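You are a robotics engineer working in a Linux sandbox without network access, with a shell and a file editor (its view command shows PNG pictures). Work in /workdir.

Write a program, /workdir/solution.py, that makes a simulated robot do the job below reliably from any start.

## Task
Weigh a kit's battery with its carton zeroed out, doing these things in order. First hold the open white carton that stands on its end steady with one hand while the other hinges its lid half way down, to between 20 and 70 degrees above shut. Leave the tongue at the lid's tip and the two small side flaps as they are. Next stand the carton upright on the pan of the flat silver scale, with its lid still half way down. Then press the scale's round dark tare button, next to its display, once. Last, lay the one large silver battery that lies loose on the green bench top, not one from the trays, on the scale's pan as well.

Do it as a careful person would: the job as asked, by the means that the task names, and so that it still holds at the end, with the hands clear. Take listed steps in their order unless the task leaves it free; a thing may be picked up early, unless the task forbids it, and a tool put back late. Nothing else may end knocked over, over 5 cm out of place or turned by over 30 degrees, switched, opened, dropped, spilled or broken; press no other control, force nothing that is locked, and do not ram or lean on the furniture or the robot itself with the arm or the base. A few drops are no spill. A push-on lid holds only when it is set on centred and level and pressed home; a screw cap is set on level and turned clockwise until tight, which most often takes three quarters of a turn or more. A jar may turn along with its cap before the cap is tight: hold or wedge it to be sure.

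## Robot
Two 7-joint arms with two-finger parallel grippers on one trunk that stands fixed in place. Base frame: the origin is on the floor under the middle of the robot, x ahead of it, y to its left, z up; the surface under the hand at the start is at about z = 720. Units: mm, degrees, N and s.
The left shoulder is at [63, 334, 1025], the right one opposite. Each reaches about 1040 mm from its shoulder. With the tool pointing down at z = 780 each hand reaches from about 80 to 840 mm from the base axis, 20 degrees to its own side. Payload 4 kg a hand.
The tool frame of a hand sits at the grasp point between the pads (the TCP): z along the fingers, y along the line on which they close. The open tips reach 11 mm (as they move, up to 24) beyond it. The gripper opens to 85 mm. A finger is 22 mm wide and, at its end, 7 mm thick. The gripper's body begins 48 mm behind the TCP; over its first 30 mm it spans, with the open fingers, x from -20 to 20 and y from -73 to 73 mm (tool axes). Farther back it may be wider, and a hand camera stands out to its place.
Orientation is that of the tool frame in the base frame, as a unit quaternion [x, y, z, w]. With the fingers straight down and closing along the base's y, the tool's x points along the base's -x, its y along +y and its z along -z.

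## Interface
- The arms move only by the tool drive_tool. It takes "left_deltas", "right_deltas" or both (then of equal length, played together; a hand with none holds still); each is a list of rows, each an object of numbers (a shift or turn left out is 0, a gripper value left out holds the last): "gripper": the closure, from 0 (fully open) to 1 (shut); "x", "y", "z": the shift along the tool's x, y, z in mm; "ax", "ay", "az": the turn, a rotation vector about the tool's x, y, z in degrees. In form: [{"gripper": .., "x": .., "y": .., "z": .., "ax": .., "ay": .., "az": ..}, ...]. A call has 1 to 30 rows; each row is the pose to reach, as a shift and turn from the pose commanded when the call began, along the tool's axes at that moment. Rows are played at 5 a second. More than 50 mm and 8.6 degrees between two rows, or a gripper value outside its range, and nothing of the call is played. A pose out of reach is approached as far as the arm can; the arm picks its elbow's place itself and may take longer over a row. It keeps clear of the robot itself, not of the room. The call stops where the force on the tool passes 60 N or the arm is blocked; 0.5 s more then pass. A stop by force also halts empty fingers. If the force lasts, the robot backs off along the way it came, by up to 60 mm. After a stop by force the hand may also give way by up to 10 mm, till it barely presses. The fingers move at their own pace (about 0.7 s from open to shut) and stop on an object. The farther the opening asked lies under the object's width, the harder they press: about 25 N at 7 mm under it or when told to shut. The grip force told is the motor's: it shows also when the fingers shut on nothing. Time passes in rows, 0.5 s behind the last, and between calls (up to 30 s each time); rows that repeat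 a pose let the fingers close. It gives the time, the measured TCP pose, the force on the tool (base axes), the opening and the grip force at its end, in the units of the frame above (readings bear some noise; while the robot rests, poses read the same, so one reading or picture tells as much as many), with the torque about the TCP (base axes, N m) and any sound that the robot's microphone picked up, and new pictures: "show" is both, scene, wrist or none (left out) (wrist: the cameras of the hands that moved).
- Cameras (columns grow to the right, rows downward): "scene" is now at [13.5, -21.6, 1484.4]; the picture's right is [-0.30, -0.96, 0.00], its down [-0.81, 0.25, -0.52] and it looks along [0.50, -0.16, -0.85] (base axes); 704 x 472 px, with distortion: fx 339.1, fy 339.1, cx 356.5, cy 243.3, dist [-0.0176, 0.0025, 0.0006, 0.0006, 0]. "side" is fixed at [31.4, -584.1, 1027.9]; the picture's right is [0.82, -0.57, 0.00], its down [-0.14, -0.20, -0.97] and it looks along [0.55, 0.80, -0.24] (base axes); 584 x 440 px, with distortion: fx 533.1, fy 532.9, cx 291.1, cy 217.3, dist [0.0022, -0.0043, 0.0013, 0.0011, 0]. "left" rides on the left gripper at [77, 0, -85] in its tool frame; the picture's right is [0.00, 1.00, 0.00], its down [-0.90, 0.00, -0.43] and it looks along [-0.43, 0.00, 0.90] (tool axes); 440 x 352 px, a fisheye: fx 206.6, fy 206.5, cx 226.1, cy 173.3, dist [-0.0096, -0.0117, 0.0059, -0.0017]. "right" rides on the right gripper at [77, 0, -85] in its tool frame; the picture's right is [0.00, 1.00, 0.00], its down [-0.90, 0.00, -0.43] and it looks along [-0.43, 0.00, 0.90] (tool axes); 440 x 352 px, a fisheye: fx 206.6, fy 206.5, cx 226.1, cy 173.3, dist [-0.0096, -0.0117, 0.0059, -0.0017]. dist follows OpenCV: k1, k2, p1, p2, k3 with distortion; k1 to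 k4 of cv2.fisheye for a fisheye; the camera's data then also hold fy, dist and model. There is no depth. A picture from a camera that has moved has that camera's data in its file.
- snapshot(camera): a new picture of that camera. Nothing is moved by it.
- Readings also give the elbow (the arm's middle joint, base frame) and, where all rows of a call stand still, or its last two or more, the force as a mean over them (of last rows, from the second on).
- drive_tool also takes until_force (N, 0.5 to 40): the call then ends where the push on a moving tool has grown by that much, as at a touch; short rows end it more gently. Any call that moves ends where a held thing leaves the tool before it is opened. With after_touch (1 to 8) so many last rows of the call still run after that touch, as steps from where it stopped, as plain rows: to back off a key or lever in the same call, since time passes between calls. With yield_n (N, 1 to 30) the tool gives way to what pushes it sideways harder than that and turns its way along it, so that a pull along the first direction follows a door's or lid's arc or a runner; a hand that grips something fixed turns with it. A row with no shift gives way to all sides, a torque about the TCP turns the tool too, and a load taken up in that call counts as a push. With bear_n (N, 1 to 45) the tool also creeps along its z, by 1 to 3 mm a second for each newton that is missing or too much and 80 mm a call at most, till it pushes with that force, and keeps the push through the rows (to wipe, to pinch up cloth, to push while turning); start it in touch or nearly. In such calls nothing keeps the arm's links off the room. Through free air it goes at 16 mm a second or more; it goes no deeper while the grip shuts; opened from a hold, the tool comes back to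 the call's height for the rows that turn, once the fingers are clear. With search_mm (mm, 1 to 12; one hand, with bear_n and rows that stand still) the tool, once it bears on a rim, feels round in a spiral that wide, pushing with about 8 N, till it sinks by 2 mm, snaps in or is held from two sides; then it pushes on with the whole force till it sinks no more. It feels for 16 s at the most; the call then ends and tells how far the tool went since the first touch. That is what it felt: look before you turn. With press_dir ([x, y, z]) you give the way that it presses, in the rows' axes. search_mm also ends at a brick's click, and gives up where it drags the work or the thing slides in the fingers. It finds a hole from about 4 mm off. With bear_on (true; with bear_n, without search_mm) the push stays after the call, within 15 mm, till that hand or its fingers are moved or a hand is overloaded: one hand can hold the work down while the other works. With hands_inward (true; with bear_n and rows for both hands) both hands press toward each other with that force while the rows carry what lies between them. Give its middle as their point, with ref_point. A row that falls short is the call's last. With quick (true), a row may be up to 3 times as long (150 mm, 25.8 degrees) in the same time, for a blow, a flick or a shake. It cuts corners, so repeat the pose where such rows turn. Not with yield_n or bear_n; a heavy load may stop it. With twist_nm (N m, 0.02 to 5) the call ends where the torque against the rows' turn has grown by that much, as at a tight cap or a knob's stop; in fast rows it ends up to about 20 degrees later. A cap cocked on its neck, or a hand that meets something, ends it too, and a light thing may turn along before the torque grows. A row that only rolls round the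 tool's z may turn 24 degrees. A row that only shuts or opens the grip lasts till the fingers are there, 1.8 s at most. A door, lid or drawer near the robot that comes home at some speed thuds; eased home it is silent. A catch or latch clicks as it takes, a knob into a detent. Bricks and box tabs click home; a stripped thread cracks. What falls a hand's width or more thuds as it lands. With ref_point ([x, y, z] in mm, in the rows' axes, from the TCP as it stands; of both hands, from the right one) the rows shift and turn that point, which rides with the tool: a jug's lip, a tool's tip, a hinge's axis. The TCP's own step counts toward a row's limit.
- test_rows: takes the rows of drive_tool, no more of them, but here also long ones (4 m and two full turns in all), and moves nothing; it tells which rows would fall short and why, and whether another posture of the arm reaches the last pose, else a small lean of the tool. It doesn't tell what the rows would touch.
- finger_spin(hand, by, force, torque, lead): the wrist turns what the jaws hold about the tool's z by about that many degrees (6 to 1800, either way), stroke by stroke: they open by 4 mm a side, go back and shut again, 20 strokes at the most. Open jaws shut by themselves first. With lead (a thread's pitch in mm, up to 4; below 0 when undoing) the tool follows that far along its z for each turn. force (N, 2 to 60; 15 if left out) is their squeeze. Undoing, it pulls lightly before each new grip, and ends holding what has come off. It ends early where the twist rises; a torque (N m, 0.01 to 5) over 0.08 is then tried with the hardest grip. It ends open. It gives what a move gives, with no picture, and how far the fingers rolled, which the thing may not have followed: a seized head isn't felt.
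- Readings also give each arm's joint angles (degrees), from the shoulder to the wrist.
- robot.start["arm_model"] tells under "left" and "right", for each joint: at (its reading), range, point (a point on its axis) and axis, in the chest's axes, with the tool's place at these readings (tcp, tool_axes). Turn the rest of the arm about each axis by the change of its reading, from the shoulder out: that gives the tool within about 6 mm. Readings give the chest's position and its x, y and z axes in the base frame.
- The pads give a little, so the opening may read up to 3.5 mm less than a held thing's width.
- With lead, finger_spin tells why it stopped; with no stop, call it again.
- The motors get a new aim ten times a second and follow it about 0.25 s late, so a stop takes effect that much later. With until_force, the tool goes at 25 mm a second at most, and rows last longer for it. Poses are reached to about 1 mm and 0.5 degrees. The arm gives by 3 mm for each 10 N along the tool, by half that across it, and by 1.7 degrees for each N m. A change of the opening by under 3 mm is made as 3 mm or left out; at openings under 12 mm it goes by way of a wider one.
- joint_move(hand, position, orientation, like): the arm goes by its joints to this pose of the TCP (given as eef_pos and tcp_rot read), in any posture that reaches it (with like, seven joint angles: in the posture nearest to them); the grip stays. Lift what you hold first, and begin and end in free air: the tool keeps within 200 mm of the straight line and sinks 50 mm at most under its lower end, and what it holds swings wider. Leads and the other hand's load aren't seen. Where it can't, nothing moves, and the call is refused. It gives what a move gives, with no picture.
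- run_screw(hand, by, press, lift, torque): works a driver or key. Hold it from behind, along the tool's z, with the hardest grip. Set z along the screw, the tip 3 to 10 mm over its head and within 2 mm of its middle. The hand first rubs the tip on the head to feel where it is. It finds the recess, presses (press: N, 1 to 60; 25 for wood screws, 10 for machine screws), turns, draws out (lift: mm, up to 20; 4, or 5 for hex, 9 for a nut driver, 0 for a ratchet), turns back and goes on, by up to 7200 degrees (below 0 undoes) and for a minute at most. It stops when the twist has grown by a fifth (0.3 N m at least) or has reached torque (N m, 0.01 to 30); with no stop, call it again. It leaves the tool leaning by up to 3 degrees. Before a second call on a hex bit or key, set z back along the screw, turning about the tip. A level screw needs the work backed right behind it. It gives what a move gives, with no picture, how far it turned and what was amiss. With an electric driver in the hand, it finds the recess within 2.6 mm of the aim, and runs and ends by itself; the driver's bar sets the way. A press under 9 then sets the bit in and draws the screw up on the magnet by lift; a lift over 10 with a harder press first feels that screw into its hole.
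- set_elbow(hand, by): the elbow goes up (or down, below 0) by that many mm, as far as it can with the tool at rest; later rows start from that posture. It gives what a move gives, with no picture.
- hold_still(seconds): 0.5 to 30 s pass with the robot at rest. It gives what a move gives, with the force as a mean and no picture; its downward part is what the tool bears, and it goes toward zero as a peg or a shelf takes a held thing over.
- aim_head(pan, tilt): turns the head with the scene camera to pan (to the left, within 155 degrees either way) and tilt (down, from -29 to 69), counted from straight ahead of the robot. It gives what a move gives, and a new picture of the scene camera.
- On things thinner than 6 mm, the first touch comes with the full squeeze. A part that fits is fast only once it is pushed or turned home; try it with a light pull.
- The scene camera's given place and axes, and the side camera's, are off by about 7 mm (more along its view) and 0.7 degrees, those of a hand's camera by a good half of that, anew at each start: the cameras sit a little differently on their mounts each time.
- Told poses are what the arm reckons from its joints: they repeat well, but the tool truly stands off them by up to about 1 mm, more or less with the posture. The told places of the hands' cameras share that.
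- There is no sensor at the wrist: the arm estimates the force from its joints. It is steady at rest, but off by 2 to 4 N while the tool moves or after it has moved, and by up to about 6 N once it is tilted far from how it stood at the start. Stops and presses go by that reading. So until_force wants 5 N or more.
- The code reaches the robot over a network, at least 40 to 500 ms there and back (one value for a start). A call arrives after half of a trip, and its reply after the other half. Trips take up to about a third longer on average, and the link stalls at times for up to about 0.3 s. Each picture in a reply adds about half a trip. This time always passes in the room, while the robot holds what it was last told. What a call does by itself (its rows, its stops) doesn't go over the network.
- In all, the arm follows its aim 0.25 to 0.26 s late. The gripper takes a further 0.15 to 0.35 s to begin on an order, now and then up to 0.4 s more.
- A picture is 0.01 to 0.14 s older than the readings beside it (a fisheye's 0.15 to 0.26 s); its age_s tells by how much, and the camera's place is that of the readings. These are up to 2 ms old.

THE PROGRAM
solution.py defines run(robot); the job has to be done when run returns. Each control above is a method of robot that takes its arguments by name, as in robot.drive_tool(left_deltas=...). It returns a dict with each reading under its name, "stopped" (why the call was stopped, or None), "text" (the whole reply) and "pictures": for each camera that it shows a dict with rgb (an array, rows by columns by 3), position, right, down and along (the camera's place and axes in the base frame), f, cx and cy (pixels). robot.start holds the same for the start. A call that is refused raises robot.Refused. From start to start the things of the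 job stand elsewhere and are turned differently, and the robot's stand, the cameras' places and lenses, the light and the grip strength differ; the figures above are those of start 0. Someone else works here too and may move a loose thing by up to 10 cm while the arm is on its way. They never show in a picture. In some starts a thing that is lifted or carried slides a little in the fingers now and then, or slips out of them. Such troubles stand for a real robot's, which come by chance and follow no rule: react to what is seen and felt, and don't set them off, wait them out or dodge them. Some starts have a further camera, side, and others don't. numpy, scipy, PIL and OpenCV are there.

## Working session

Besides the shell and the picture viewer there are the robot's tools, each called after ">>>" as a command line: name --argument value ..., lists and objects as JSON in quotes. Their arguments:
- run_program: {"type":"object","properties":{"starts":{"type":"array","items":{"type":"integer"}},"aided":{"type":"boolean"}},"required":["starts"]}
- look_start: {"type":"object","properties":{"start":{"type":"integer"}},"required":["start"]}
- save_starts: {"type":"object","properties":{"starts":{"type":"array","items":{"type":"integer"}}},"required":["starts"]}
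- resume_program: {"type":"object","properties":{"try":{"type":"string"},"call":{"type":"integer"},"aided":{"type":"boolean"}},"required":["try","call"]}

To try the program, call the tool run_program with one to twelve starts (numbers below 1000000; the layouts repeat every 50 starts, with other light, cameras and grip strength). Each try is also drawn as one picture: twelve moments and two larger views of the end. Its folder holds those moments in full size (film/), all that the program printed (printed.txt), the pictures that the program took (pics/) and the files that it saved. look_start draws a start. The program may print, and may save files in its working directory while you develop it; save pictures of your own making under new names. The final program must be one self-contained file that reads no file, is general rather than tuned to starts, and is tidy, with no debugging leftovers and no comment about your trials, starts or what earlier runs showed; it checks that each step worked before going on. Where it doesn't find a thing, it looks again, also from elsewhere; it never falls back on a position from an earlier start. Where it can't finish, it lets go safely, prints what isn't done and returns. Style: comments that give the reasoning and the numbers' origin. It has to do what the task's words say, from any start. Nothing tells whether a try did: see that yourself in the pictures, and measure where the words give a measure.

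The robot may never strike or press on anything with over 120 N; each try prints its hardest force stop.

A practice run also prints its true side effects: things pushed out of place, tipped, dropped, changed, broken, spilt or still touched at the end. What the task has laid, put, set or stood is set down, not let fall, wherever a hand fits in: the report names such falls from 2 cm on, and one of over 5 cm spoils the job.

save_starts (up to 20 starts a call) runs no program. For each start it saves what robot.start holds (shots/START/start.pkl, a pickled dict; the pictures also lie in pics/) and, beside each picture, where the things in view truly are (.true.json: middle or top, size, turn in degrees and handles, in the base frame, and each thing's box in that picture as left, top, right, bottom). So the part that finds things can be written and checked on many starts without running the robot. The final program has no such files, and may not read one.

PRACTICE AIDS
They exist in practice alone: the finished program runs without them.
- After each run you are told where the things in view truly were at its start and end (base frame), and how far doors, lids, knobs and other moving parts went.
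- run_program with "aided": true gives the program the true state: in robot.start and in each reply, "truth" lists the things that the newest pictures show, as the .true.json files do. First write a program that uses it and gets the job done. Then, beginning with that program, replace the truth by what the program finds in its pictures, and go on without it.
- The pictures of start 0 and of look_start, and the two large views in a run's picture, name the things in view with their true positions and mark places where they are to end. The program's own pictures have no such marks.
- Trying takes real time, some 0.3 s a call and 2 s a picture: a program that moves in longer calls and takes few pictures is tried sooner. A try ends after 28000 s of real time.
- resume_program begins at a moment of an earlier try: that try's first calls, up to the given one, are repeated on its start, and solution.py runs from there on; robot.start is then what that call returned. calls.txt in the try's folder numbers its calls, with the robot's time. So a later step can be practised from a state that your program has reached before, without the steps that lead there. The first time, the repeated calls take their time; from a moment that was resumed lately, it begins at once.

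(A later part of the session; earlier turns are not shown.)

>>> run_program --starts '[21,19,17,50,9,23,25,24]' --aided true

```text
start 21: the program ran to its end; ended at 256 s after 200 calls; force stops 0; side effects: none; picture: runs/016_start21/film.png
truly, at the start (base frame, mm): bar-marked carton middle [366.0, 23.0, 769.0], turned -130.0 degrees; bar-marked carton lid middle [378.0, 13.0, 827.0], turned to 118.0 degrees (shut 0.0, open 150.0); packing scale pan top [618.0, 130.0, 738.0], turned -90.0 degrees; packing scale tare button middle [514.0, 75.0, 739.0], slid to -0.0 (shut 0.0, open 2.0); large battery middle [273.0, -175.0, 724.0], turned -111.0 degrees; kit tub lid middle [560.0, -335.0, 826.0], turned 90.0 degrees; bar-marked carton tongue middle [384.0, 9.0, 841.0], turned to 106.0 degrees (shut 18.0, open 108.0); ink pad middle [580.0, -150.0, 728.0], turned 90.0 degrees; clear kit tub middle [560.0, -335.0, 770.0], turned 90.0 degrees; rubber stamp middle [530.0, -30.0, 759.0], turned 95.0 degrees; sealed kit carton middle [530.0, 350.0, 731.0], turned 170.0 degrees; bar-marked carton seam-side flap middle [388.0, 47.0, 824.0], turned to 100.0 degrees (shut 0.0, open 120.0); bar-marked carton plain-side flap middle [347.0, -3.0, 824.0], turned to 100.0 degrees (shut 0.0, open 120.0); packing scale middle [600.0, 130.0, 729.0], turned -90.0 degrees; sealed kit carton middle [520.0, 480.0, 731.0], turned -175.0 degrees; lot card middle [750.0, -150.0, 720.0], turned 99.0 degrees
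truly, at the end (base frame, mm): bar-marked carton middle [650.0, 152.0, 787.0], turned -70.0 degrees; bar-marked carton lid middle [655.0, 154.0, 844.0], turned to 50.1 degrees (shut 0.0, open 150.0); packing scale pan top [618.0, 130.0, 738.0], turned -90.0 degrees; packing scale tare button middle [514.0, 75.0, 739.0], slid to -0.0 (shut 0.0, open 2.0); large battery middle [603.0, 80.0, 742.0], turned 0.0 degrees; kit tub lid middle [560.0, -335.0, 826.0], turned 90.0 degrees; sealed kit carton middle [530.0, 350.0, 731.0], turned 170.0 degrees; clear kit tub middle [560.0, -335.0, 770.0], turned 90.0 degrees; bar-marked carton seam-side flap middle [641.0, 183.0, 842.0], turned to 99.3 degrees (shut 0.0, open 120.0); sealed kit carton middle [520.0, 480.0, 731.0], turned -175.0 degrees; bar-marked carton tongue middle [645.0, 150.0, 856.0], turned to 106.1 degrees (shut 18.0, open 108.0); ink pad middle [580.0, -150.0, 728.0], turned 90.0 degrees; rubber stamp middle [530.0, -30.0, 759.0], turned 95.0 degrees; packing scale middle [600.0, 130.0, 729.0], turned -90.0 degrees; tester power switch middle [355.0, 647.0, 768.0], slid to -0.0 (shut 0.0, open 12.0); black parts bag middle [718.0, 431.0, 742.0]
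truly, parts that move: bar-marked carton lid turns from 0 (shut) to 150 (open) degrees: 118 at the start, 48.8 to 118 on the way, 50.1 at the end; packing scale tare button slides from 0 (shut) to 2 (open) mm: -0 at the start, -0 to -0 on the way, -0 at the end; bar-marked carton tongue turns from 18 (shut) to 108 (open) degrees: 106 at the start, 106 to 106.1 on the way, 106.1 at the end; bar-marked carton seam-side flap turns from 0 (shut) to 120 (open) degrees: 100 at the start, 99.3 to 100 on the way, 99.3 at the end; bar-marked carton plain-side flap turns from 0 (shut) to 120 (open) degrees: 100 at the start, 99.4 to 100 on the way, 99.4 at the end; tester power switch slides from 0 (shut) to 12 (open) mm: -0 at the start, -0 to -0 on the way, -0 at the end; test key slides from 0 (shut) to 4 (open) mm: -0 at the start, -0 to -0 on the way, -0 at the end; add key slides from 0 (shut) to 4 (open) mm: -0 at the start, -0 to -0 on the way, -0 at the end
Trouble: the battery slipped out of the fingers.
Done: the carton stands on the pan with its lid at about 48 degrees, the scale is tared and the battery lies on the pan.

start 19: the program ran to its end; ended at 408 s after 256 calls; force stops 0; side effects: none; picture: runs/016_start19/film.png
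truly, at the start (base frame, mm): bar-marked carton middle [498.0, 203.0, 769.0], turned 79.0 degrees; bar-marked carton lid middle [483.0, 206.0, 827.0], turned to 118.0 degrees (shut 0.0, open 150.0); packing scale pan top [718.0, 230.0, 738.0], turned -90.0 degrees; packing scale tare button middle [614.0, 175.0, 739.0], slid to -0.0 (shut 0.0, open 2.0); large battery middle [351.0, -197.0, 724.0], turned -108.0 degrees; bar-marked carton tongue middle [476.0, 207.0, 841.0], turned to 106.0 degrees (shut 18.0, open 108.0); bar-marked carton plain-side flap middle [502.0, 235.0, 824.0], turned to 100.0 degrees (shut 0.0, open 120.0); bar-marked carton seam-side flap middle [490.0, 172.0, 824.0], turned to 100.0 degrees (shut 0.0, open 120.0); kit tub lid middle [660.0, -235.0, 826.0], turned 90.0 degrees; rubber stamp middle [630.0, 70.0, 759.0], turned 95.0 degrees; clear kit tub middle [660.0, -235.0, 770.0], turned 90.0 degrees; ink pad middle [680.0, -50.0, 728.0], turned 90.0 degrees; sealed kit carton middle [630.0, 450.0, 731.0], turned 170.0 degrees; packing scale middle [700.0, 230.0, 729.0], turned -90.0 degrees
truly, at the end (base frame, mm): bar-marked carton middle [745.0, 254.0, 787.0], turned 123.0 degrees; bar-marked carton lid middle [741.0, 251.0, 843.0], turned to 46.4 degrees (shut 0.0, open 150.0); packing scale pan top [718.0, 230.0, 738.0], turned -90.0 degrees; packing scale tare button middle [614.0, 175.0, 739.0], slid to -0.0 (shut 0.0, open 2.0); large battery middle [705.0, 180.0, 742.0], turned 0.0 degrees; kit tub lid middle [660.0, -235.0, 826.0], turned 90.0 degrees; bar-marked carton plain-side flap middle [726.0, 280.0, 842.0], turned to 99.3 degrees (shut 0.0, open 120.0); bar-marked carton tongue middle [751.0, 258.0, 855.0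], turned to 106.1 degrees (shut 18.0, open 108.0); clear kit tub middle [660.0, -235.0, 770.0], turned 90.0 degrees; bar-marked carton seam-side flap middle [761.0, 226.0, 842.0], turned to 99.3 degrees (shut 0.0, open 120.0); packing scale middle [700.0, 230.0, 729.0], turned -90.0 degrees; sealed kit carton middle [630.0, 450.0, 731.0], turned 170.0 degrees; ink pad middle [680.0, -50.0, 728.0], turned 90.0 degrees; rubber stamp middle [630.0, 70.0, 759.0], turned 95.0 degrees; tape dispenser middle [840.0, -240.0, 756.0], turned 114.0 degrees; sealed kit carton middle [620.0, 580.0, 731.0], turned -175.0 degrees
truly, parts that move: bar-marked carton lid turns from 0 (shut) to 150 (open) degrees: 118 at the start, 45 to 118 on the way, 46.4 at the end; packing scale tare button slides from 0 (shut) to 2 (open) mm: -0 at the start, -0 to -0 on the way, -0 at the end; bar-marked carton tongue turns from 18 (shut) to 108 (open) degrees: 106 at the start, 106 to 106.1 on the way, 106.1 at the end; bar-marked carton plain-side flap turns from 0 (shut) to 120 (open) degrees: 100 at the start, 99.3 to 100 on the way, 99.3 at the end; bar-marked carton seam-side flap turns from 0 (shut) to 120 (open) degrees: 100 at the start, 99.3 to 100 on the way, 99.3 at the end; tester power switch slides from 0 (shut) to 12 (open) mm: -0 at the start, -0 to -0 on the way, -0 at the end; test key slides from 0 (shut) to 4 (open) mm: -0 at the start, -0 to -0 on the way, -0 at the end
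Trouble: the battery slipped out of the fingers.
Trouble: the battery is not where it was.
Done: the carton stands on the pan with its lid at about 46 degrees, the scale is tared and the battery lies on the pan.

start 17: the program ran to its end; ended at 710 s after 421 calls; force stops 0; side effects: none; picture: runs/016_start17/film.png
truly, at the start (base frame, mm): bar-marked carton middle [483.0, 152.0, 769.0], turned -155.0 degrees; bar-marked carton lid middle [490.0, 138.0, 827.0], turned to 118.0 degrees (shut 0.0, open 150.0); packing scale pan top [668.0, 180.0, 738.0], turned -90.0 degrees; packing scale tare button middle [564.0, 125.0, 739.0], slid to -0.0 (shut 0.0, open 2.0); large battery middle [328.0, -161.0, 724.0], turned -109.0 degrees; bar-marked carton seam-side flap middle [513.0, 164.0, 824.0], turned to 100.0 degrees (shut 0.0, open 120.0); bar-marked carton tongue middle [493.0, 131.0, 841.0], turned to 106.0 degrees (shut 18.0, open 108.0); sealed kit carton middle [580.0, 400.0, 731.0], turned 170.0 degrees; bar-marked carton plain-side flap middle [455.0, 137.0, 824.0], turned to 100.0 degrees (shut 0.0, open 120.0); sealed kit carton middle [570.0, 530.0, 731.0], turned -175.0 degrees; packing scale middle [650.0, 180.0, 729.0], turned -90.0 degrees; kit tub lid middle [610.0, -285.0, 826.0], turned 90.0 degrees; rubber stamp middle [580.0, 20.0, 759.0], turned 95.0 degrees; black parts bag middle [768.0, 481.0, 742.0]; ink pad middle [630.0, -100.0, 728.0], turned 90.0 degrees; clear kit tub middle [610.0, -285.0, 770.0], turned 90.0 degrees
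truly, at the end (base frame, mm): bar-marked carton middle [702.0, 222.0, 787.0], turned -169.0 degrees; bar-marked carton lid middle [702.0, 218.0, 843.0], turned to 45.5 degrees (shut 0.0, open 150.0); packing scale pan top [668.0, 180.0, 738.0], turned -90.0 degrees; packing scale tare button middle [564.0, 125.0, 739.0], slid to -0.0 (shut 0.0, open 2.0); large battery middle [632.0, 175.0, 742.0], turned 90.0 degrees; kit tub lid middle [610.0, -285.0, 826.0], turned 90.0 degrees; clear kit tub middle [610.0, -285.0, 770.0], turned 90.0 degrees; sealed kit carton middle [580.0, 400.0, 731.0], turned 170.0 degrees; bar-marked carton tongue middle [700.0, 229.0, 854.0], turned to 106.1 degrees (shut 18.0, open 108.0); sealed kit carton middle [570.0, 530.0, 731.0], turned -175.0 degrees; ink pad middle [630.0, -100.0, 728.0], turned 90.0 degrees; packing scale middle [650.0, 180.0, 729.0], turned -90.0 degrees; rubber stamp middle [580.0, 20.0, 759.0], turned 95.0 degrees; tester power switch middle [405.0, 697.0, 768.0], slid to -0.0 (shut 0.0, open 12.0)
truly, parts that move: bar-marked carton lid turns from 0 (shut) to 150 (open) degrees: 118 at the start, 43.8 to 118 on the way, 45.5 at the end; packing scale tare button slides from 0 (shut) to 2 (open) mm: -0 at the start, -0 to -0 on the way, -0 at the end; bar-marked carton seam-side flap turns from 0 (shut) to 120 (open) degrees: 100 at the start, 99.3 to 100 on the way, 99.3 at the end; bar-marked carton tongue turns from 18 (shut) to 108 (open) degrees: 106 at the start, 106 to 106.1 on the way, 106.1 at the end; bar-marked carton plain-side flap turns from 0 (shut) to 120 (open) degrees: 100 at the start, 99.3 to 100 on the way, 99.3 at the end; tester power switch slides from 0 (shut) to 12 (open) mm: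 -0 at the start, -0 to -0 on the way, -0 at the end; test key slides from 0 (shut) to 4 (open) mm: -0 at the start, -0 to -0 on the way, -0 at the end
Trouble: the battery is not where it was.
Trouble: the battery slipped out of the fingers.
Trouble: the battery has slid in the fingers.
Trouble: the battery slipped out of the fingers.
Trouble: the hand met something beside the battery.
Trouble: the hand met something beside the battery.
Done: the carton stands on the pan with its lid at about 44 degrees, the scale is tared and the battery lies on the pan.

start 50: the program ran to its end; ended at 454 s after 244 calls; force stops 0; side effects: none; picture: runs/016_start50/film.png
truly, at the start (base frame, mm): bar-marked carton middle [408.0, 95.0, 769.0], turned -93.0 degrees; bar-marked carton lid middle [424.0, 94.0, 827.0], turned to 118.0 degrees (shut 0.0, open 150.0); packing scale pan top [618.0, 130.0, 738.0], turned -90.0 degrees; packing scale tare button middle [514.0, 75.0, 739.0], slid to -0.0 (shut 0.0, open 2.0); large battery middle [242.0, -103.0, 724.0], turned -113.0 degrees; bar-marked carton plain-side flap middle [408.0, 63.0, 824.0], turned to 100.0 degrees (shut 0.0, open 120.0); bar-marked carton tongue middle [431.0, 94.0, 841.0], turned to 106.0 degrees (shut 18.0, open 108.0); sealed kit carton middle [530.0, 350.0, 731.0], turned 170.0 degrees; bar-marked carton seam-side flap middle [412.0, 127.0, 824.0], turned to 100.0 degrees (shut 0.0, open 120.0); sealed kit carton middle [520.0, 480.0, 731.0], turned -175.0 degrees; rubber stamp middle [530.0, -30.0, 759.0], turned 95.0 degrees; kit tub lid middle [560.0, -335.0, 826.0], turned 90.0 degrees; ink pad middle [580.0, -150.0, 728.0], turned 90.0 degrees; black parts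 bag middle [718.0, 431.0, 742.0]; packing scale middle [600.0, 130.0, 729.0], turned -90.0 degrees; tester power switch middle [355.0, 647.0, 768.0], slid to -0.0 (shut 0.0, open 12.0)
truly, at the end (base frame, mm): bar-marked carton middle [647.0, 158.0, 787.0], turned -63.0 degrees; bar-marked carton lid middle [651.0, 160.0, 844.0], turned to 50.7 degrees (shut 0.0, open 150.0); packing scale pan top [618.0, 130.0, 738.0], turned -90.0 degrees; packing scale tare button middle [514.0, 75.0, 739.0], slid to -0.0 (shut 0.0, open 2.0); large battery middle [604.0, 83.0, 742.0], turned 1.0 degrees; kit tub lid middle [560.0, -335.0, 826.0], turned 90.0 degrees; sealed kit carton middle [530.0, 350.0, 731.0], turned 170.0 degrees; clear kit tub middle [560.0, -335.0, 770.0], turned 90.0 degrees; bar-marked carton seam-side flap middle [635.0, 187.0, 842.0], turned to 99.0 degrees (shut 0.0, open 120.0); sealed kit carton middle [520.0, 480.0, 731.0], turned -175.0 degrees; bar-marked carton tongue middle [642.0, 155.0, 856.0], turned to 106.2 degrees (shut 18.0, open 108.0); ink pad middle [580.0, -150.0, 728.0], turned 90.0 degrees; rubber stamp middle [530.0, -30.0, 759.0], turned 95.0 degrees; packing scale middle [600.0, 130.0, 729.0], turned -90.0 degrees; tester power switch middle [355.0, 647.0, 768.0], slid to -0.0 (shut 0.0, open 12.0); black parts bag middle [718.0, 431.0, 742.0]
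truly, parts that move: bar-marked carton lid turns from 0 (shut) to 150 (open) degrees: 118 at the start, 48.5 to 118 on the way, 50.7 at the end; packing scale tare button slides from 0 (shut) to 2 (open) mm: -0 at the start, -0 to -0 on the way, -0 at the end; bar-marked carton plain-side flap turns from 0 (shut) to 120 (open) degrees: 100 at the start, 99.2 to 100 on the way, 99.2 at the end; bar-marked carton tongue turns from 18 (shut) to 108 (open) degrees: 106 at the start, 106 to 106.2 on the way, 106.2 at the end; bar-marked carton seam-side flap turns from 0 (shut) to 120 (open) degrees: 100 at the start, 99 to 100 on the way, 99 at the end; tester power switch slides from 0 (shut) to 12 (open) mm: -0 at the start, -0 to -0 on the way, -0 at the end; test key slides from 0 (shut) to 4 (open) mm: -0 at the start, -0 to -0 on the way, -0 at the end; ring-marked carton seam-side flap turns from 0 (shut) to 120 (open) degrees: 92 at the start, 92 to 92 on the way, 92 at the end
Trouble: the battery slipped out of the fingers.
Done: the carton stands on the pan with its lid at about 49 degrees, the scale is tared and the battery lies on the pan.

start 9: the program ran to its end; ended at 434 s after 269 calls; force stops 0; side effects: none; picture: runs/016_start9/film.png
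truly, at the start (base frame, mm): bar-marked carton middle [488.0, 154.0, 769.0], turned 128.0 degrees; bar-marked carton lid middle [476.0, 144.0, 827.0], turned to 118.0 degrees (shut 0.0, open 150.0); packing scale pan top [668.0, 180.0, 738.0], turned -90.0 degrees; packing scale tare button middle [564.0, 125.0, 739.0], slid to -0.0 (shut 0.0, open 2.0); large battery middle [366.0, -2.0, 724.0], turned -29.0 degrees; kit tub lid middle [610.0, -285.0, 826.0], turned 90.0 degrees; bar-marked carton plain-side flap middle [467.0, 178.0, 824.0], turned to 100.0 degrees (shut 0.0, open 120.0); rubber stamp middle [580.0, 20.0, 759.0], turned 95.0 degrees; ink pad middle [630.0, -100.0, 728.0], turned 90.0 degrees; clear kit tub middle [610.0, -285.0, 770.0], turned 90.0 degrees; sealed kit carton middle [580.0, 400.0, 731.0], turned 170.0 degrees; bar-marked carton seam-side flap middle [506.0, 127.0, 824.0], turned to 100.0 degrees (shut 0.0, open 120.0); bar-marked carton tongue middle [470.0, 140.0, 841.0], turned to 106.0 degrees (shut 18.0, open 108.0); sealed kit carton middle [570.0, 530.0, 731.0], turned -175.0 degrees; packing scale middle [650.0, 180.0, 729.0], turned -90.0 degrees; lot card middle [800.0, -100.0, 720.0], turned 99.0 degrees
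truly, at the end (base frame, mm): bar-marked carton middle [698.0, 213.0, 787.0], turned 37.0 degrees; bar-marked carton lid middle [695.0, 216.0, 843.0], turned to 46.7 degrees (shut 0.0, open 150.0); packing scale pan top [668.0, 180.0, 738.0], turned -90.0 degrees; packing scale tare button middle [564.0, 125.0, 739.0], slid to -0.0 (shut 0.0, open 2.0); large battery middle [619.0, 164.0, 742.0], turned 90.0 degrees; bar-marked carton seam-side flap middle [671.0, 195.0, 842.0], turned to 99.2 degrees (shut 0.0, open 120.0); kit tub lid middle [610.0, -285.0, 826.0], turned 90.0 degrees; bar-marked carton tongue middle [702.0, 207.0, 855.0], turned to 106.2 degrees (shut 18.0, open 108.0); bar-marked carton plain-side flap middle [722.0, 233.0, 842.0], turned to 99.2 degrees (shut 0.0, open 120.0); clear kit tub middle [610.0, -285.0, 770.0], turned 90.0 degrees; sealed kit carton middle [580.0, 400.0, 731.0], turned 170.0 degrees; ink pad middle [630.0, -100.0, 728.0], turned 90.0 degrees; packing scale middle [650.0, 180.0, 729.0], turned -90.0 degrees; rubber stamp middle [580.0, 20.0, 759.0], turned 95.0 degrees; sealed kit carton middle [570.0, 530.0, 731.0], turned -175.0 degrees; tape dispenser middle [790.0, -290.0, 756.0], turned 114.0 degrees
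truly, parts that move: bar-marked carton lid turns from 0 (shut) to 150 (open) degrees: 118 at the start, 44.8 to 118 on the way, 46.7 at the end; packing scale tare button slides from 0 (shut) to 2 (open) mm: -0 at the start, -0 to -0 on the way, -0 at the end; bar-marked carton plain-side flap turns from 0 (shut) to 120 (open) degrees: 100 at the start, 99.2 to 100 on the way, 99.2 at the end; bar-marked carton seam-side flap turns from 0 (shut) to 120 (open) degrees: 100 at the start, 99.2 to 100 on the way, 99.2 at the end; bar-marked carton tongue turns from 18 (shut) to 108 (open) degrees: 106 at the start, 106 to 106.2 on the way, 106.2 at the end; tester power switch slides from 0 (shut) to 12 (open) mm: -0 at the start, -0 to -0 on the way, -0 at the end; test key slides from 0 (shut) to 4 (open) mm: -0 at the start, -0 to -0 on the way, -0 at the end
Trouble: the battery slipped out of the fingers.
Trouble: the battery is not where it was.
Done: the carton stands on the pan with its lid at about 44 degrees, the scale is tared and the battery lies on the pan.

start 23: the program ran to its end; ended at 584 s after 328 calls; force stops 0; side effects: none; picture: runs/016_start23/film.png
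truly, at the start (base frame, mm): bar-marked carton middle [420.0, 109.0, 769.0], turned 159.0 degrees; bar-marked carton lid middle [414.0, 95.0, 827.0], turned to 118.0 degrees (shut 0.0, open 150.0); packing scale pan top [618.0, 180.0, 738.0], turned -90.0 degrees; packing scale tare button middle [514.0, 125.0, 739.0], slid to -0.0 (shut 0.0, open 2.0); large battery middle [273.0, 10.0, 724.0], turned 5.0 degrees; bar-marked carton tongue middle [412.0, 88.0, 841.0], turned to 106.0 degrees (shut 18.0, open 108.0); sealed kit carton middle [530.0, 400.0, 731.0], turned 170.0 degrees; bar-marked carton seam-side flap middle [449.0, 96.0, 824.0], turned to 100.0 degrees (shut 0.0, open 120.0); bar-marked carton plain-side flap middle [389.0, 119.0, 824.0], turned to 100.0 degrees (shut 0.0, open 120.0); kit tub lid middle [560.0, -285.0, 826.0], turned 90.0 degrees; rubber stamp middle [530.0, 20.0, 759.0], turned 95.0 degrees; sealed kit carton middle [520.0, 530.0, 731.0], turned -175.0 degrees; packing scale middle [600.0, 180.0, 729.0], turned -90.0 degrees; ink pad middle [580.0, -100.0, 728.0], turned 90.0 degrees; black parts bag middle [718.0, 481.0, 742.0]; clear kit tub middle [560.0, -285.0, 770.0], turned 90.0 degrees
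truly, at the end (base frame, mm): bar-marked carton middle [643.0, 208.0, 787.0], turned -140.0 degrees; bar-marked carton lid middle [646.0, 205.0, 843.0], turned to 43.9 degrees (shut 0.0, open 150.0); packing scale pan top [618.0, 180.0, 738.0], turned -90.0 degrees; packing scale tare button middle [514.0, 125.0, 739.0], slid to -0.0 (shut 0.0, open 2.0); large battery middle [569.0, 162.0, 742.0], turned 90.0 degrees; kit tub lid middle [560.0, -285.0, 826.0], turned 90.0 degrees; clear kit tub middle [560.0, -285.0, 770.0], turned 90.0 degrees; bar-marked carton tongue middle [638.0, 214.0, 854.0], turned to 106.1 degrees (shut 18.0, open 108.0); sealed kit carton middle [530.0, 400.0, 731.0], turned 170.0 degrees; packing scale middle [600.0, 180.0, 729.0], turned -90.0 degrees; rubber stamp middle [530.0, 20.0, 759.0], turned 95.0 degrees
truly, parts that move: bar-marked carton lid turns from 0 (shut) to 150 (open) degrees: 118 at the start, 42.4 to 118 on the way, 43.9 at the end; packing scale tare button slides from 0 (shut) to 2 (open) mm: -0 at the start, -0 to -0 on the way, -0 at the end; bar-marked carton tongue turns from 18 (shut) to 108 (open) degrees: 106 at the start, 106 to 106.1 on the way, 106.1 at the end; bar-marked carton seam-side flap turns from 0 (shut) to 120 (open) degrees: 100 at the start, 99.4 to 100 on the way, 99.4 at the end; bar-marked carton plain-side flap turns from 0 (shut) to 120 (open) degrees: 100 at the start, 99.4 to 100 on the way, 99.4 at the end; tester power switch slides from 0 (shut) to 12 (open) mm: -0 at the start, -0 to -0 on the way, -0 at the end; test key slides from 0 (shut) to 4 (open) mm: -0 at the start, -0 to -0 on the way, -0 at the end
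Trouble: the battery is not where it was.
Trouble: the battery slipped out of the fingers.
Trouble: the battery is not where it was.
Trouble: the battery is not where it was.
Done: the carton stands on the pan with its lid at about 37 degrees, the scale is tared and the battery lies on the pan.

start 25: the program ran to its end; ended at 400 s after 233 calls; force stops 0; side effects: none; picture: runs/016_start25/film.png
truly, at the start (base frame, mm): bar-marked carton middle [454.0, 80.0, 769.0], turned -15.0 degrees; bar-marked carton lid middle [458.0, 95.0, 827.0], turned to 118.0 degrees (shut 0.0, open 150.0); packing scale pan top [668.0, 130.0, 738.0], turned -90.0 degrees; packing scale tare button middle [564.0, 75.0, 739.0], slid to -0.0 (shut 0.0, open 2.0); large battery middle [396.0, -24.0, 724.0], turned 116.0 degrees; bar-marked carton tongue middle [460.0, 102.0, 841.0], turned to 106.0 degrees (shut 18.0, open 108.0); bar-marked carton plain-side flap middle [486.0, 73.0, 824.0], turned to 100.0 degrees (shut 0.0, open 120.0); bar-marked carton seam-side flap middle [424.0, 90.0, 824.0], turned to 100.0 degrees (shut 0.0, open 120.0); rubber stamp middle [580.0, -30.0, 759.0], turned 95.0 degrees; sealed kit carton middle [580.0, 350.0, 731.0], turned 170.0 degrees; kit tub lid middle [610.0, -335.0, 826.0], turned 90.0 degrees; ink pad middle [630.0, -150.0, 728.0], turned 90.0 degrees; sealed kit carton middle [570.0, 480.0, 731.0], turned -175.0 degrees; clear kit tub middle [610.0, -335.0, 770.0], turned 90.0 degrees; packing scale middle [650.0, 130.0, 729.0], turned -90.0 degrees
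truly, at the end (base frame, mm): bar-marked carton middle [699.0, 155.0, 787.0], turned 59.0 degrees; bar-marked carton lid middle [696.0, 157.0, 843.0], turned to 43.3 degrees (shut 0.0, open 150.0); packing scale pan top [668.0, 130.0, 738.0], turned -90.0 degrees; packing scale tare button middle [564.0, 75.0, 739.0], slid to -0.0 (shut 0.0, open 2.0); large battery middle [648.0, 83.0, 742.0], turned 0.0 degrees; kit tub lid middle [610.0, -335.0, 826.0], turned 90.0 degrees; sealed kit carton middle [580.0, 350.0, 731.0], turned 170.0 degrees; clear kit tub middle [610.0, -335.0, 770.0], turned 90.0 degrees; sealed kit carton middle [570.0, 480.0, 731.0], turned -175.0 degrees; rubber stamp middle [580.0, -30.0, 759.0], turned 95.0 degrees; ink pad middle [630.0, -150.0, 728.0], turned 90.0 degrees; bar-marked carton seam-side flap middle [681.0, 129.0, 842.0], turned to 99.3 degrees (shut 0.0, open 120.0); bar-marked carton tongue middle [706.0, 151.0, 854.0], turned to 106.1 degrees (shut 18.0, open 108.0); tester power switch middle [405.0, 647.0, 768.0], slid to -0.0 (shut 0.0, open 12.0); packing scale middle [650.0, 130.0, 729.0], turned -90.0 degrees; test key middle [404.0, 702.0, 765.0], slid to -0.0 (shut 0.0, open 4.0)
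truly, parts that move: bar-marked carton lid turns from 0 (shut) to 150 (open) degrees: 118 at the start, 41.8 to 118 on the way, 43.3 at the end; packing scale tare button slides from 0 (shut) to 2 (open) mm: -0 at the start, -0 to -0 on the way, -0 at the end; bar-marked carton tongue turns from 18 (shut) to 108 (open) degrees: 106 at the start, 106 to 106.1 on the way, 106.1 at the end; bar-marked carton plain-side flap turns from 0 (shut) to 120 (open) degrees: 100 at the start, 99.3 to 100 on the way, 99.3 at the end; bar-marked carton seam-side flap turns from 0 (shut) to 120 (open) degrees: 100 at the start, 99.3 to 100 on the way, 99.3 at the end; tester power switch slides from 0 (shut) to 12 (open) mm: -0 at the start, -0 to -0 on the way, -0 at the end; test key slides from 0 (shut) to 4 (open) mm: -0 at the start, -0 to -0 on the way, -0 at the end; add key slides from 0 (shut) to 4 (open) mm: -0 at the start, -0 to -0 on the way, -0 at the end
Trouble: the battery slipped out of the fingers.
Done: the carton stands on the pan with its lid at about 41 degrees, the scale is tared and the battery lies on the pan.

start 24: the program ran to its end; ended at 508 s after 286 calls; force stops 0; side effects: none; picture: runs/016_start24/film.png
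truly, at the start (base frame, mm): bar-marked carton middle [514.0, 25.0, 769.0], turned 71.0 degrees; bar-marked carton lid middle [499.0, 30.0, 827.0], turned to 118.0 degrees (shut 0.0, open 150.0); packing scale pan top [718.0, 130.0, 738.0], turned -90.0 degrees; packing scale tare button middle [614.0, 75.0, 739.0], slid to -0.0 (shut 0.0, open 2.0); large battery middle [386.0, -159.0, 724.0], turned 98.0 degrees; bar-marked carton plain-side flap middle [523.0, 56.0, 824.0], turned to 100.0 degrees (shut 0.0, open 120.0); kit tub lid middle [660.0, -335.0, 826.0], turned 90.0 degrees; bar-marked carton seam-side flap middle [502.0, -5.0, 824.0], turned to 100.0 degrees (shut 0.0, open 120.0); bar-marked carton tongue middle [492.0, 33.0, 841.0], turned to 106.0 degrees (shut 18.0, open 108.0); sealed kit carton middle [630.0, 350.0, 731.0], turned 170.0 degrees; clear kit tub middle [660.0, -335.0, 770.0], turned 90.0 degrees; packing scale middle [700.0, 130.0, 729.0], turned -90.0 degrees; rubber stamp middle [630.0, -30.0, 759.0], turned 95.0 degrees; ink pad middle [680.0, -150.0, 728.0], turned 90.0 degrees; sealed kit carton middle [620.0, 480.0, 731.0], turned -175.0 degrees; black parts bag middle [818.0, 431.0, 742.0]
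truly, at the end (base frame, mm): bar-marked carton middle [737.0, 177.0, 787.0], turned -4.0 degrees; bar-marked carton lid middle [737.0, 181.0, 843.0], turned to 46.1 degrees (shut 0.0, open 150.0); packing scale pan top [718.0, 130.0, 738.0], turned -90.0 degrees; packing scale tare button middle [614.0, 75.0, 739.0], slid to -0.0 (shut 0.0, open 2.0); large battery middle [677.0, 118.0, 742.0], turned 104.0 degrees; bar-marked carton seam-side flap middle [705.0, 181.0, 842.0], turned to 99.3 degrees (shut 0.0, open 120.0); bar-marked carton tongue middle [736.0, 170.0, 854.0], turned to 106.1 degrees (shut 18.0, open 108.0); kit tub lid middle [660.0, -335.0, 826.0], turned 90.0 degrees; sealed kit carton middle [630.0, 350.0, 731.0], turned 170.0 degrees; rubber stamp middle [630.0, -30.0, 759.0], turned 95.0 degrees; clear kit tub middle [660.0, -335.0, 770.0], turned 90.0 degrees; ink pad middle [680.0, -150.0, 728.0], turned 90.0 degrees; sealed kit carton middle [620.0, 480.0, 731.0], turned -175.0 degrees; packing scale middle [700.0, 130.0, 729.0], turned -90.0 degrees; black parts bag middle [818.0, 431.0, 742.0]; lot card middle [850.0, -150.0, 720.0], turned 99.0 degrees
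truly, parts that move: bar-marked carton lid turns from 0 (shut) to 150 (open) degrees: 118 at the start, 44.3 to 118 on the way, 46.1 at the end; packing scale tare button slides from 0 (shut) to 2 (open) mm: -0 at the start, -0 to -0 on the way, -0 at the end; bar-marked carton plain-side flap turns from 0 (shut) to 120 (open) degrees: 100 at the start, 99.3 to 100 on the way, 99.3 at the end; bar-marked carton seam-side flap turns from 0 (shut) to 120 (open) degrees: 100 at the start, 99.3 to 100 on the way, 99.3 at the end; bar-marked carton tongue turns from 18 (shut) to 108 (open) degrees: 106 at the start, 106 to 106.1 on the way, 106.1 at the end; tester power switch slides from 0 (shut) to 12 (open) mm: -0 at the start, -0 to -0 on the way, -0 at the end; test key slides from 0 (shut) to 4 (open) mm: -0 at the start, -0 to -0 on the way, -0 at the end; add key slides from 0 (shut) to 4 (open) mm: -0 at the start, -0 to -0 on the way, -0 at the end
Trouble: the battery slipped out of the fingers.
Trouble: the hand met something beside the battery.
Done: the carton stands on the pan with its lid at about 44 degrees, the scale is tared and the battery lies on the pan.
```

```bash
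cd /workdir && for s in 21 19 17 50 9 23 25 24; do echo "== $s"; grep -E "plan_holds|lid_angle" runs/016_start$s/log.txt | cut -c7-70 | tr '\n' ' '; echo; sed -n '/DROPPED/,$p' runs/016_start$s/log.txt | grep -E "DROPPED|find_cell|> (sweep|draw)|PRINT Tr|slid |END" | sed -E 's/C\([^)]*\) //; s/ lid [0-9]+//' | cut -c1-130; done
```

```text
== 21
plan_holds [(16, 'left', 0, 34.0, 50.0, 3), (30, 'left', 0, 34.0 lid_angle #10 116.0 lid 118 lid_angle #11 48.0 lid 49 lid_angle #29 48.0 lid 50 
  193 DROPPED 45 B(444 170 720 y1 t11) S(600 130 720 y0 t0)
  193 PRINT Trouble: the battery slipped out of the fingers.
  205 find_cell #51 (441 167 720 y-3 t0) B(444 170 720 y1 t11)
  256 END B(587 80 738 y0 t0) S(600 130 720 y0 t0) closest (27, 'rubber stamp', 'left', 131)
== 19
plan_holds [(37, 'left', 180, 34.0, 62.0, 2), (38, 'left', 180,  lid_angle #10 119.0 lid 118 lid_angle #11 45.0 lid 45 lid_angle #26 46.0 lid 46 
  204 DROPPED 24 B(559 256 720 y0 t17) S(700 230 720 y0 t0)
  204 PRINT Trouble: the battery slipped out of the fingers.
  216 find_cell #48 (558 260 720 y13 t0) B(559 256 720 y0 t17)
  216 > sweep_rim
  247 find_cell #51 (531 257 720 y1 t0) B(533 256 720 y-1 t10)
  247 > draw_cell_out
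  308 find_cell #59 (454 256 720 y1 t0) B(455 257 720 y0 t0)
  341 PRINT Trouble: the battery is not where it was.
  360 find_cell #65 (508 320 720 y7 t0) B(507 321 720 y7 t0)
  408 END B(689 180 738 y0 t0) S(700 230 720 y0 t0) closest (29, 'rubber stamp', 'left', 140)
== 17
plan_holds [(111, 'right', 180, 24.0, 50.0, 48), (115, 'right',  lid_angle #10 117.0 lid 118 lid_angle #11 45.0 lid 44 lid_angle #29 44.0 lid 45 
  383 DROPPED 14 B(527 201 720 y90 t42) S(650 180 720 y0 t0)
  383 PRINT Trouble: the battery slipped out of the fingers.
  401 find_cell #79 (538 208 720 y85 t0) B(527 201 720 y90 t42)
  401 > sweep_rim
  432 find_cell #82 (532 202 720 y90 t0) B(525 201 720 y90 t0)
  432 > draw_cell_out
  461 PRINT Trouble: the hand met something beside the battery.
  477 find_cell #90 (535 201 720 y94 t0) B(525 201 720 y90 t0)
  477 > sweep_rim
  508 find_cell #93 (533 201 720 y92 t0) B(525 201 720 y90 t0)
  508 > draw_cell_out
  537 PRINT Trouble: the hand met something beside the battery.
  551 find_cell #101 (529 199 720 y89 t0) B(525 201 720 y90 t0)
  551 > sweep_rim
  587 find_cell #104 (529 202 720 y90 t0) B(525 201 720 y90 t0)
  587 > draw_cell_out
  646 find_cell #112 (452 199 720 y90 t0) B(448 200 720 y89 t0)
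  710 END B(632 159 738 y90 t0) S(650 180 720 y0 t0) closest (33, 'rubber stamp', 'left', 148)
== 50
plan_holds [(66, 'left', 0, 34.0, 50.0, 22), (81, 'left', 0, 34. lid_angle #10 120.0 lid 118 lid_angle #11 48.0 lid 49 lid_angle #27 49.0 lid 50 
  251 DROPPED 4 B(472 146 720 y0 t22) S(600 130 720 y0 t0)
  251 PRINT Trouble: the battery slipped out of the fingers.
  275 find_cell #49 (467 144 720 y-7 t0) B(467 146 720 y0 t20)
  275 > sweep_rim
  325 find_cell #52 (434 145 720 y-5 t0) B(438 146 720 y-1 t10)
  325 > draw_cell_out
  375 find_cell #60 (358 146 720 y0 t0) B(362 147 720 y-1 t0)
  452 END B(588 83 738 y1 t0) S(600 130 720 y0 t0) closest (27, 'rubber stamp', 'left', 179)
== 9
plan_holds [(169, 'right', 0, 34.0, 62.0, 5), (172, 'right', 0,  lid_angle #10 117.0 lid 118 lid_angle #11 44.0 lid 45 lid_angle #30 44.0 lid 46 
  187 DROPPED 10 B(530 205 720 y90 t48) S(650 180 720 y0 t0)
  187 PRINT Trouble: the battery slipped out of the fingers.
  203 find_cell #52 (536 206 720 y90 t0) B(530 205 720 y90 t48)
  203 > sweep_rim
  235 find_cell #55 (538 206 720 y89 t0) B(530 205 720 y90 t48)
  235 > draw_cell_out
  258 PRINT Trouble: the battery is not where it was.
  286 find_cell #60 (532 205 720 y89 t0) B(530 205 720 y90 t48)
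  286 > sweep_rim
  322 find_cell #63 (531 206 720 y91 t0) B(530 205 720 y90 t48)
  322 > draw_cell_out
  367 find_cell #71 (447 222 720 y58 t0) B(447 219 720 y58 t0)
  433 END B(619 148 738 y90 t0) S(650 180 720 y0 t0) closest (3, 'rubber stamp', 'right', 31)
== 23
plan_holds [(70, 'left', 90, 34.0, 50.0, 7), (136, 'left', 90, 2 lid_angle #10 116.0 lid 118 lid_angle #11 40.0 lid 42 lid_angle #28 37.0 lid 44 
  219 DROPPED 4 B(479 194 720 y89 t46) S(600 180 720 y0 t0)
  219 PRINT Trouble: the battery slipped out of the fingers.
  255 find_cell #56 (476 195 720 y90 t0) B(479 194 720 y89 t46)
  255 > sweep_rim
  289 find_cell #59 (476 196 720 y91 t0) B(479 194 720 y90 t45)
  289 > draw_cell_out
  334 find_cell #67 (444 196 720 y53 t0) B(449 193 720 y56 t90)
  359 PRINT Trouble: the battery is not where it was.
  379 find_cell #71 (445 197 720 y52 t0) B(449 193 720 y56 t90)
  403 PRINT Trouble: the battery is not where it was.
  417 find_cell #75 None B(449 193 720 y56 t90)
  429 find_cell #78 (453 193 720 y56 t0) B(449 193 720 y56 t90)
  429 > sweep_rim
  483 find_cell #81 (432 205 720 y56 t0) B(433 204 720 y56 t180)
  483 > draw_cell_out
  520 find_cell #89 (388 140 720 y56 t0) B(389 139 720 y57 t180)
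  584 END B(569 146 738 y90 t180) S(600 180 720 y0 t0) closest (27, 'rubber stamp', 'left', 127)
== 25
plan_holds [(22, 'right', 0, 34.0, 50.0, 8), (35, 'right', 0, 34 lid_angle #10 116.0 lid 118 lid_angle #11 41.0 lid 42 lid_angle #28 41.0 lid 43 
  215 DROPPED -1 B(542 150 738 y74 t0) S(650 130 720 y0 t0)
  215 PRINT Trouble: the battery slipped out of the fingers.
  239 find_cell #50 (540 149 738 y72 t0) B(542 150 738 y74 t0)
  239 > sweep_rim
  275 find_cell #53 (505 152 720 y86 t0) B(504 154 720 y86 t180)
  275 > draw_cell_out
  332 find_cell #61 (425 157 720 y88 t0) B(424 159 720 y88 t180)
  400 END B(632 83 738 y0 t180) S(650 130 720 y0 t0) closest (28, 'rubber stamp', 'left', 156)
== 24
plan_holds [(78, 'right', 0, 34.0, 50.0, 31), (91, 'right', 0, 2 lid_angle #10 120.0 lid 118 lid_angle #11 44.0 lid 44 lid_angle #31 44.0 lid 46 
  215 DROPPED 8 B(571 146 720 y85 t0) S(700 130 720 y0 t0)
  215 PRINT Trouble: the battery slipped out of the fingers.
  238 find_cell #53 (564 148 720 y86 t0) B(571 146 720 y85 t0)
  238 > sweep_rim
  275 find_cell #56 (566 148 720 y85 t0) B(571 146 720 y85 t0)
  275 > draw_cell_out
  310 PRINT Trouble: the hand met something beside the battery.
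  331 find_cell #64 (566 148 720 y84 t0) B(571 146 720 y85 t0)
  331 > sweep_rim
  373 find_cell #67 (568 149 720 y87 t0) B(571 146 720 y85 t0)
  373 > draw_cell_out
  431 find_cell #75 (488 155 720 y85 t0) B(490 153 720 y85 t0)
  507 END B(681 102 738 y104 t0) S(700 130 720 y0 t0) closest (27, 'rubber stamp', 'right', 143)
```

```bash
cd /workdir && for s in 9 17 24; do echo "== $s"; sed -n '/DROPPED/,$p' runs/016_start$s/log.txt | grep -E "> (sweep|draw)|< (sweep|draw)|stop|plan_pinch|still|PRINT" | head -22 | sed -E 's/stopped in //; s/the force on the tool changed by as much as//; s/np.float64//g'| cut -c1-150; done; grep -B3 -A6 "> sweep" runs/016_start23/log.txt | grep stop | cut -c1-170
```

```text
== 9
  187 PRINT Trouble: the battery slipped out of the fingers.
  203 > sweep_rim
  226    stop row 27 (left hand):   None ('left', (771.5), (3.0))
  229 < sweep_rim
  235 > draw_cell_out
  235 plan_pinch [(354, 'left', 270, 29), (847, 'right', 180, 2), (935, 'right', 90, 11), (1055, 'left', 0, 2)]
  256 still #56 battery (534 198 720 y84 t0) 0.52 was (538 206 720 y89 t0) B(530 205 720 y90 t48)
  258 still #57 battery (535 201 720 y88 t0) 0.43 was (534 198 720 y84 t0) B(530 205 720 y90 t48)
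  258 PRINT Trouble: the battery is not where it was.
  286 > sweep_rim
  312    stop row 27 (right hand):  None ('right', (774.4), (0.0))
  315 < sweep_rim
  322 > draw_cell_out
  322 plan_pinch [(69, 'right', 90, 8), (312, 'left', 270, 27), (378, 'right', 180, 3), (648, 'left', 0, 2)]
  340 still #64 battery (533 206 720 y90 t0) 0.58 was (531 206 720 y91 t0) B(530 205 720 y90 t48)
  342 still #65 battery (533 206 720 y89 t0) 0.63 was (533 206 720 y90 t0) B(530 205 720 y90 t48)
  346 still #66 battery (538 203 720 y88 t0) 0.59 was (533 206 720 y89 t0) B(530 205 720 y90 t48)
  348 still #67 battery (536 204 720 y89 t0) 0.67 was (538 203 720 y88 t0) B(530 205 720 y90 t48)
  350 still #68 battery (532 202 720 y77 t0) 0.60 was (536 204 720 y89 t0) B(523 204 720 y78 t46)
  360 < draw_cell_out
  389 still #72 battery (447 218 720 y58 t0) 0.72 was (447 222 720 y58 t0) B(447 219 720 y58 t0)
  391 still #73 battery (447 219 720 y59 t0) 0.78 was (447 218 720 y58 t0) B(447 219 720 y58 t0)
== 17
  383 PRINT Trouble: the battery slipped out of the fingers.
  401 > sweep_rim
  428 < sweep_rim
  432 > draw_cell_out
  432 plan_pinch [(380, 'left', 270, 28), (603, 'right', 90, 10), (1010, 'left', 0, 4), (1273, 'right', 180, 4)]
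  450 still #83 battery (520 205 720 y90 t0) 0.62 was (532 202 720 y90 t0) B(525 201 720 y90 t0)
  452 still #84 battery (525 204 720 y95 t0) 0.53 was (520 205 720 y90 t0) B(525 201 720 y90 t0)
  457 still #85 battery (521 203 720 y90 t0) 0.57 was (525 204 720 y95 t0) B(525 201 720 y90 t0)
  459 still #86 battery (522 203 720 y90 t0) 0.59 was (521 203 720 y90 t0) B(525 201 720 y90 t0)
  461    stop row 4 (left hand):  w None ('left', (750.3), (1.0))
  461 still #87 battery (522 203 720 y90 t0) 0.60 was (522 203 720 y90 t0) B(525 201 720 y90 t0)
  461 PRINT Trouble: the hand met something beside the battery.
  477 > sweep_rim
  504 < sweep_rim
  508 > draw_cell_out
  508 plan_pinch [(476, 'left', 270, 26), (844, 'right', 90, 10), (1277, 'left', 0, 3), (1361, 'right', 180, 4)]
  527 still #94 battery (520 204 720 y90 t0) 0.62 was (533 201 720 y92 t0) B(525 201 720 y90 t0)
  529 still #95 battery (525 204 720 y95 t0) 0.55 was (520 204 720 y90 t0) B(525 201 720 y90 t0)
  534 still #96 battery (522 203 720 y90 t0) 0.58 was (525 204 720 y95 t0) B(525 201 720 y90 t0)
  535 still #97 battery (522 203 720 y89 t0) 0.60 was (522 203 720 y90 t0) B(525 201 720 y90 t0)
  537    stop row 4 (left hand):  w None ('left', (750.3), (1.0))
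  537 still #98 battery (521 203 720 y89 t0) 0.61 was (522 203 720 y89 t0) B(525 201 720 y90 t0)
== 24
  215 PRINT Trouble: the battery slipped out of the fingers.
  238 > sweep_rim
  267 < sweep_rim
  275 > draw_cell_out
  275 plan_pinch [(389, 'left', 270, 32), (421, 'left', 90, 5), (508, 'right', 180, 2), (969, 'left', 0, 3)]
  299 still #57 battery (574 147 720 y88 t0) 0.66 was (566 148 720 y85 t0) B(571 146 720 y85 t0)
  301 still #58 battery (570 148 720 y86 t0) 0.64 was (574 147 720 y88 t0) B(571 146 720 y85 t0)
  306 still #59 battery (572 148 720 y87 t0) 0.62 was (570 148 720 y86 t0) B(571 146 720 y85 t0)
  308 still #60 battery (572 148 720 y90 t0) 0.63 was (572 148 720 y87 t0) B(571 146 720 y85 t0)
  310    stop row 5 (left hand):  w None ('left', (749.7), (1.0))
  310 still #61 battery (571 148 720 y88 t0) 0.64 was (572 148 720 y90 t0) B(571 146 720 y85 t0)
  310 PRINT Trouble: the hand met something beside the battery.
  331 > sweep_rim
  359 < sweep_rim
  373 > draw_cell_out
  373 plan_pinch [(204, 'left', 90, 4), (324, 'left', 270, 31), (369, 'right', 180, 3), (533, 'left', 0, 3)]
  395 still #68 battery (568 146 720 y84 t0) 0.71 was (568 149 720 y87 t0) B(571 146 720 y85 t0)
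  397 still #69 battery (569 147 720 y86 t0) 0.74 was (568 146 720 y84 t0) B(571 146 720 y85 t0)
  402 still #70 battery (570 147 720 y86 t0) 0.82 was (569 147 720 y86 t0) B(571 146 720 y85 t0)
  403 still #71 battery (570 146 720 y86 t0) 0.82 was (570 147 720 y86 t0) B(571 146 720 y85 t0)
  406 still #72 battery (570 146 720 y86 t0) 0.80 was (570 146 720 y86 t0) B(571 146 720 y85 t0)
  416 < draw_cell_out
  280    stop stopped in row 25 (right hand): the force on the tool changed by as much as None ('right', np.float64(773.7), np.float64(1.0))
```

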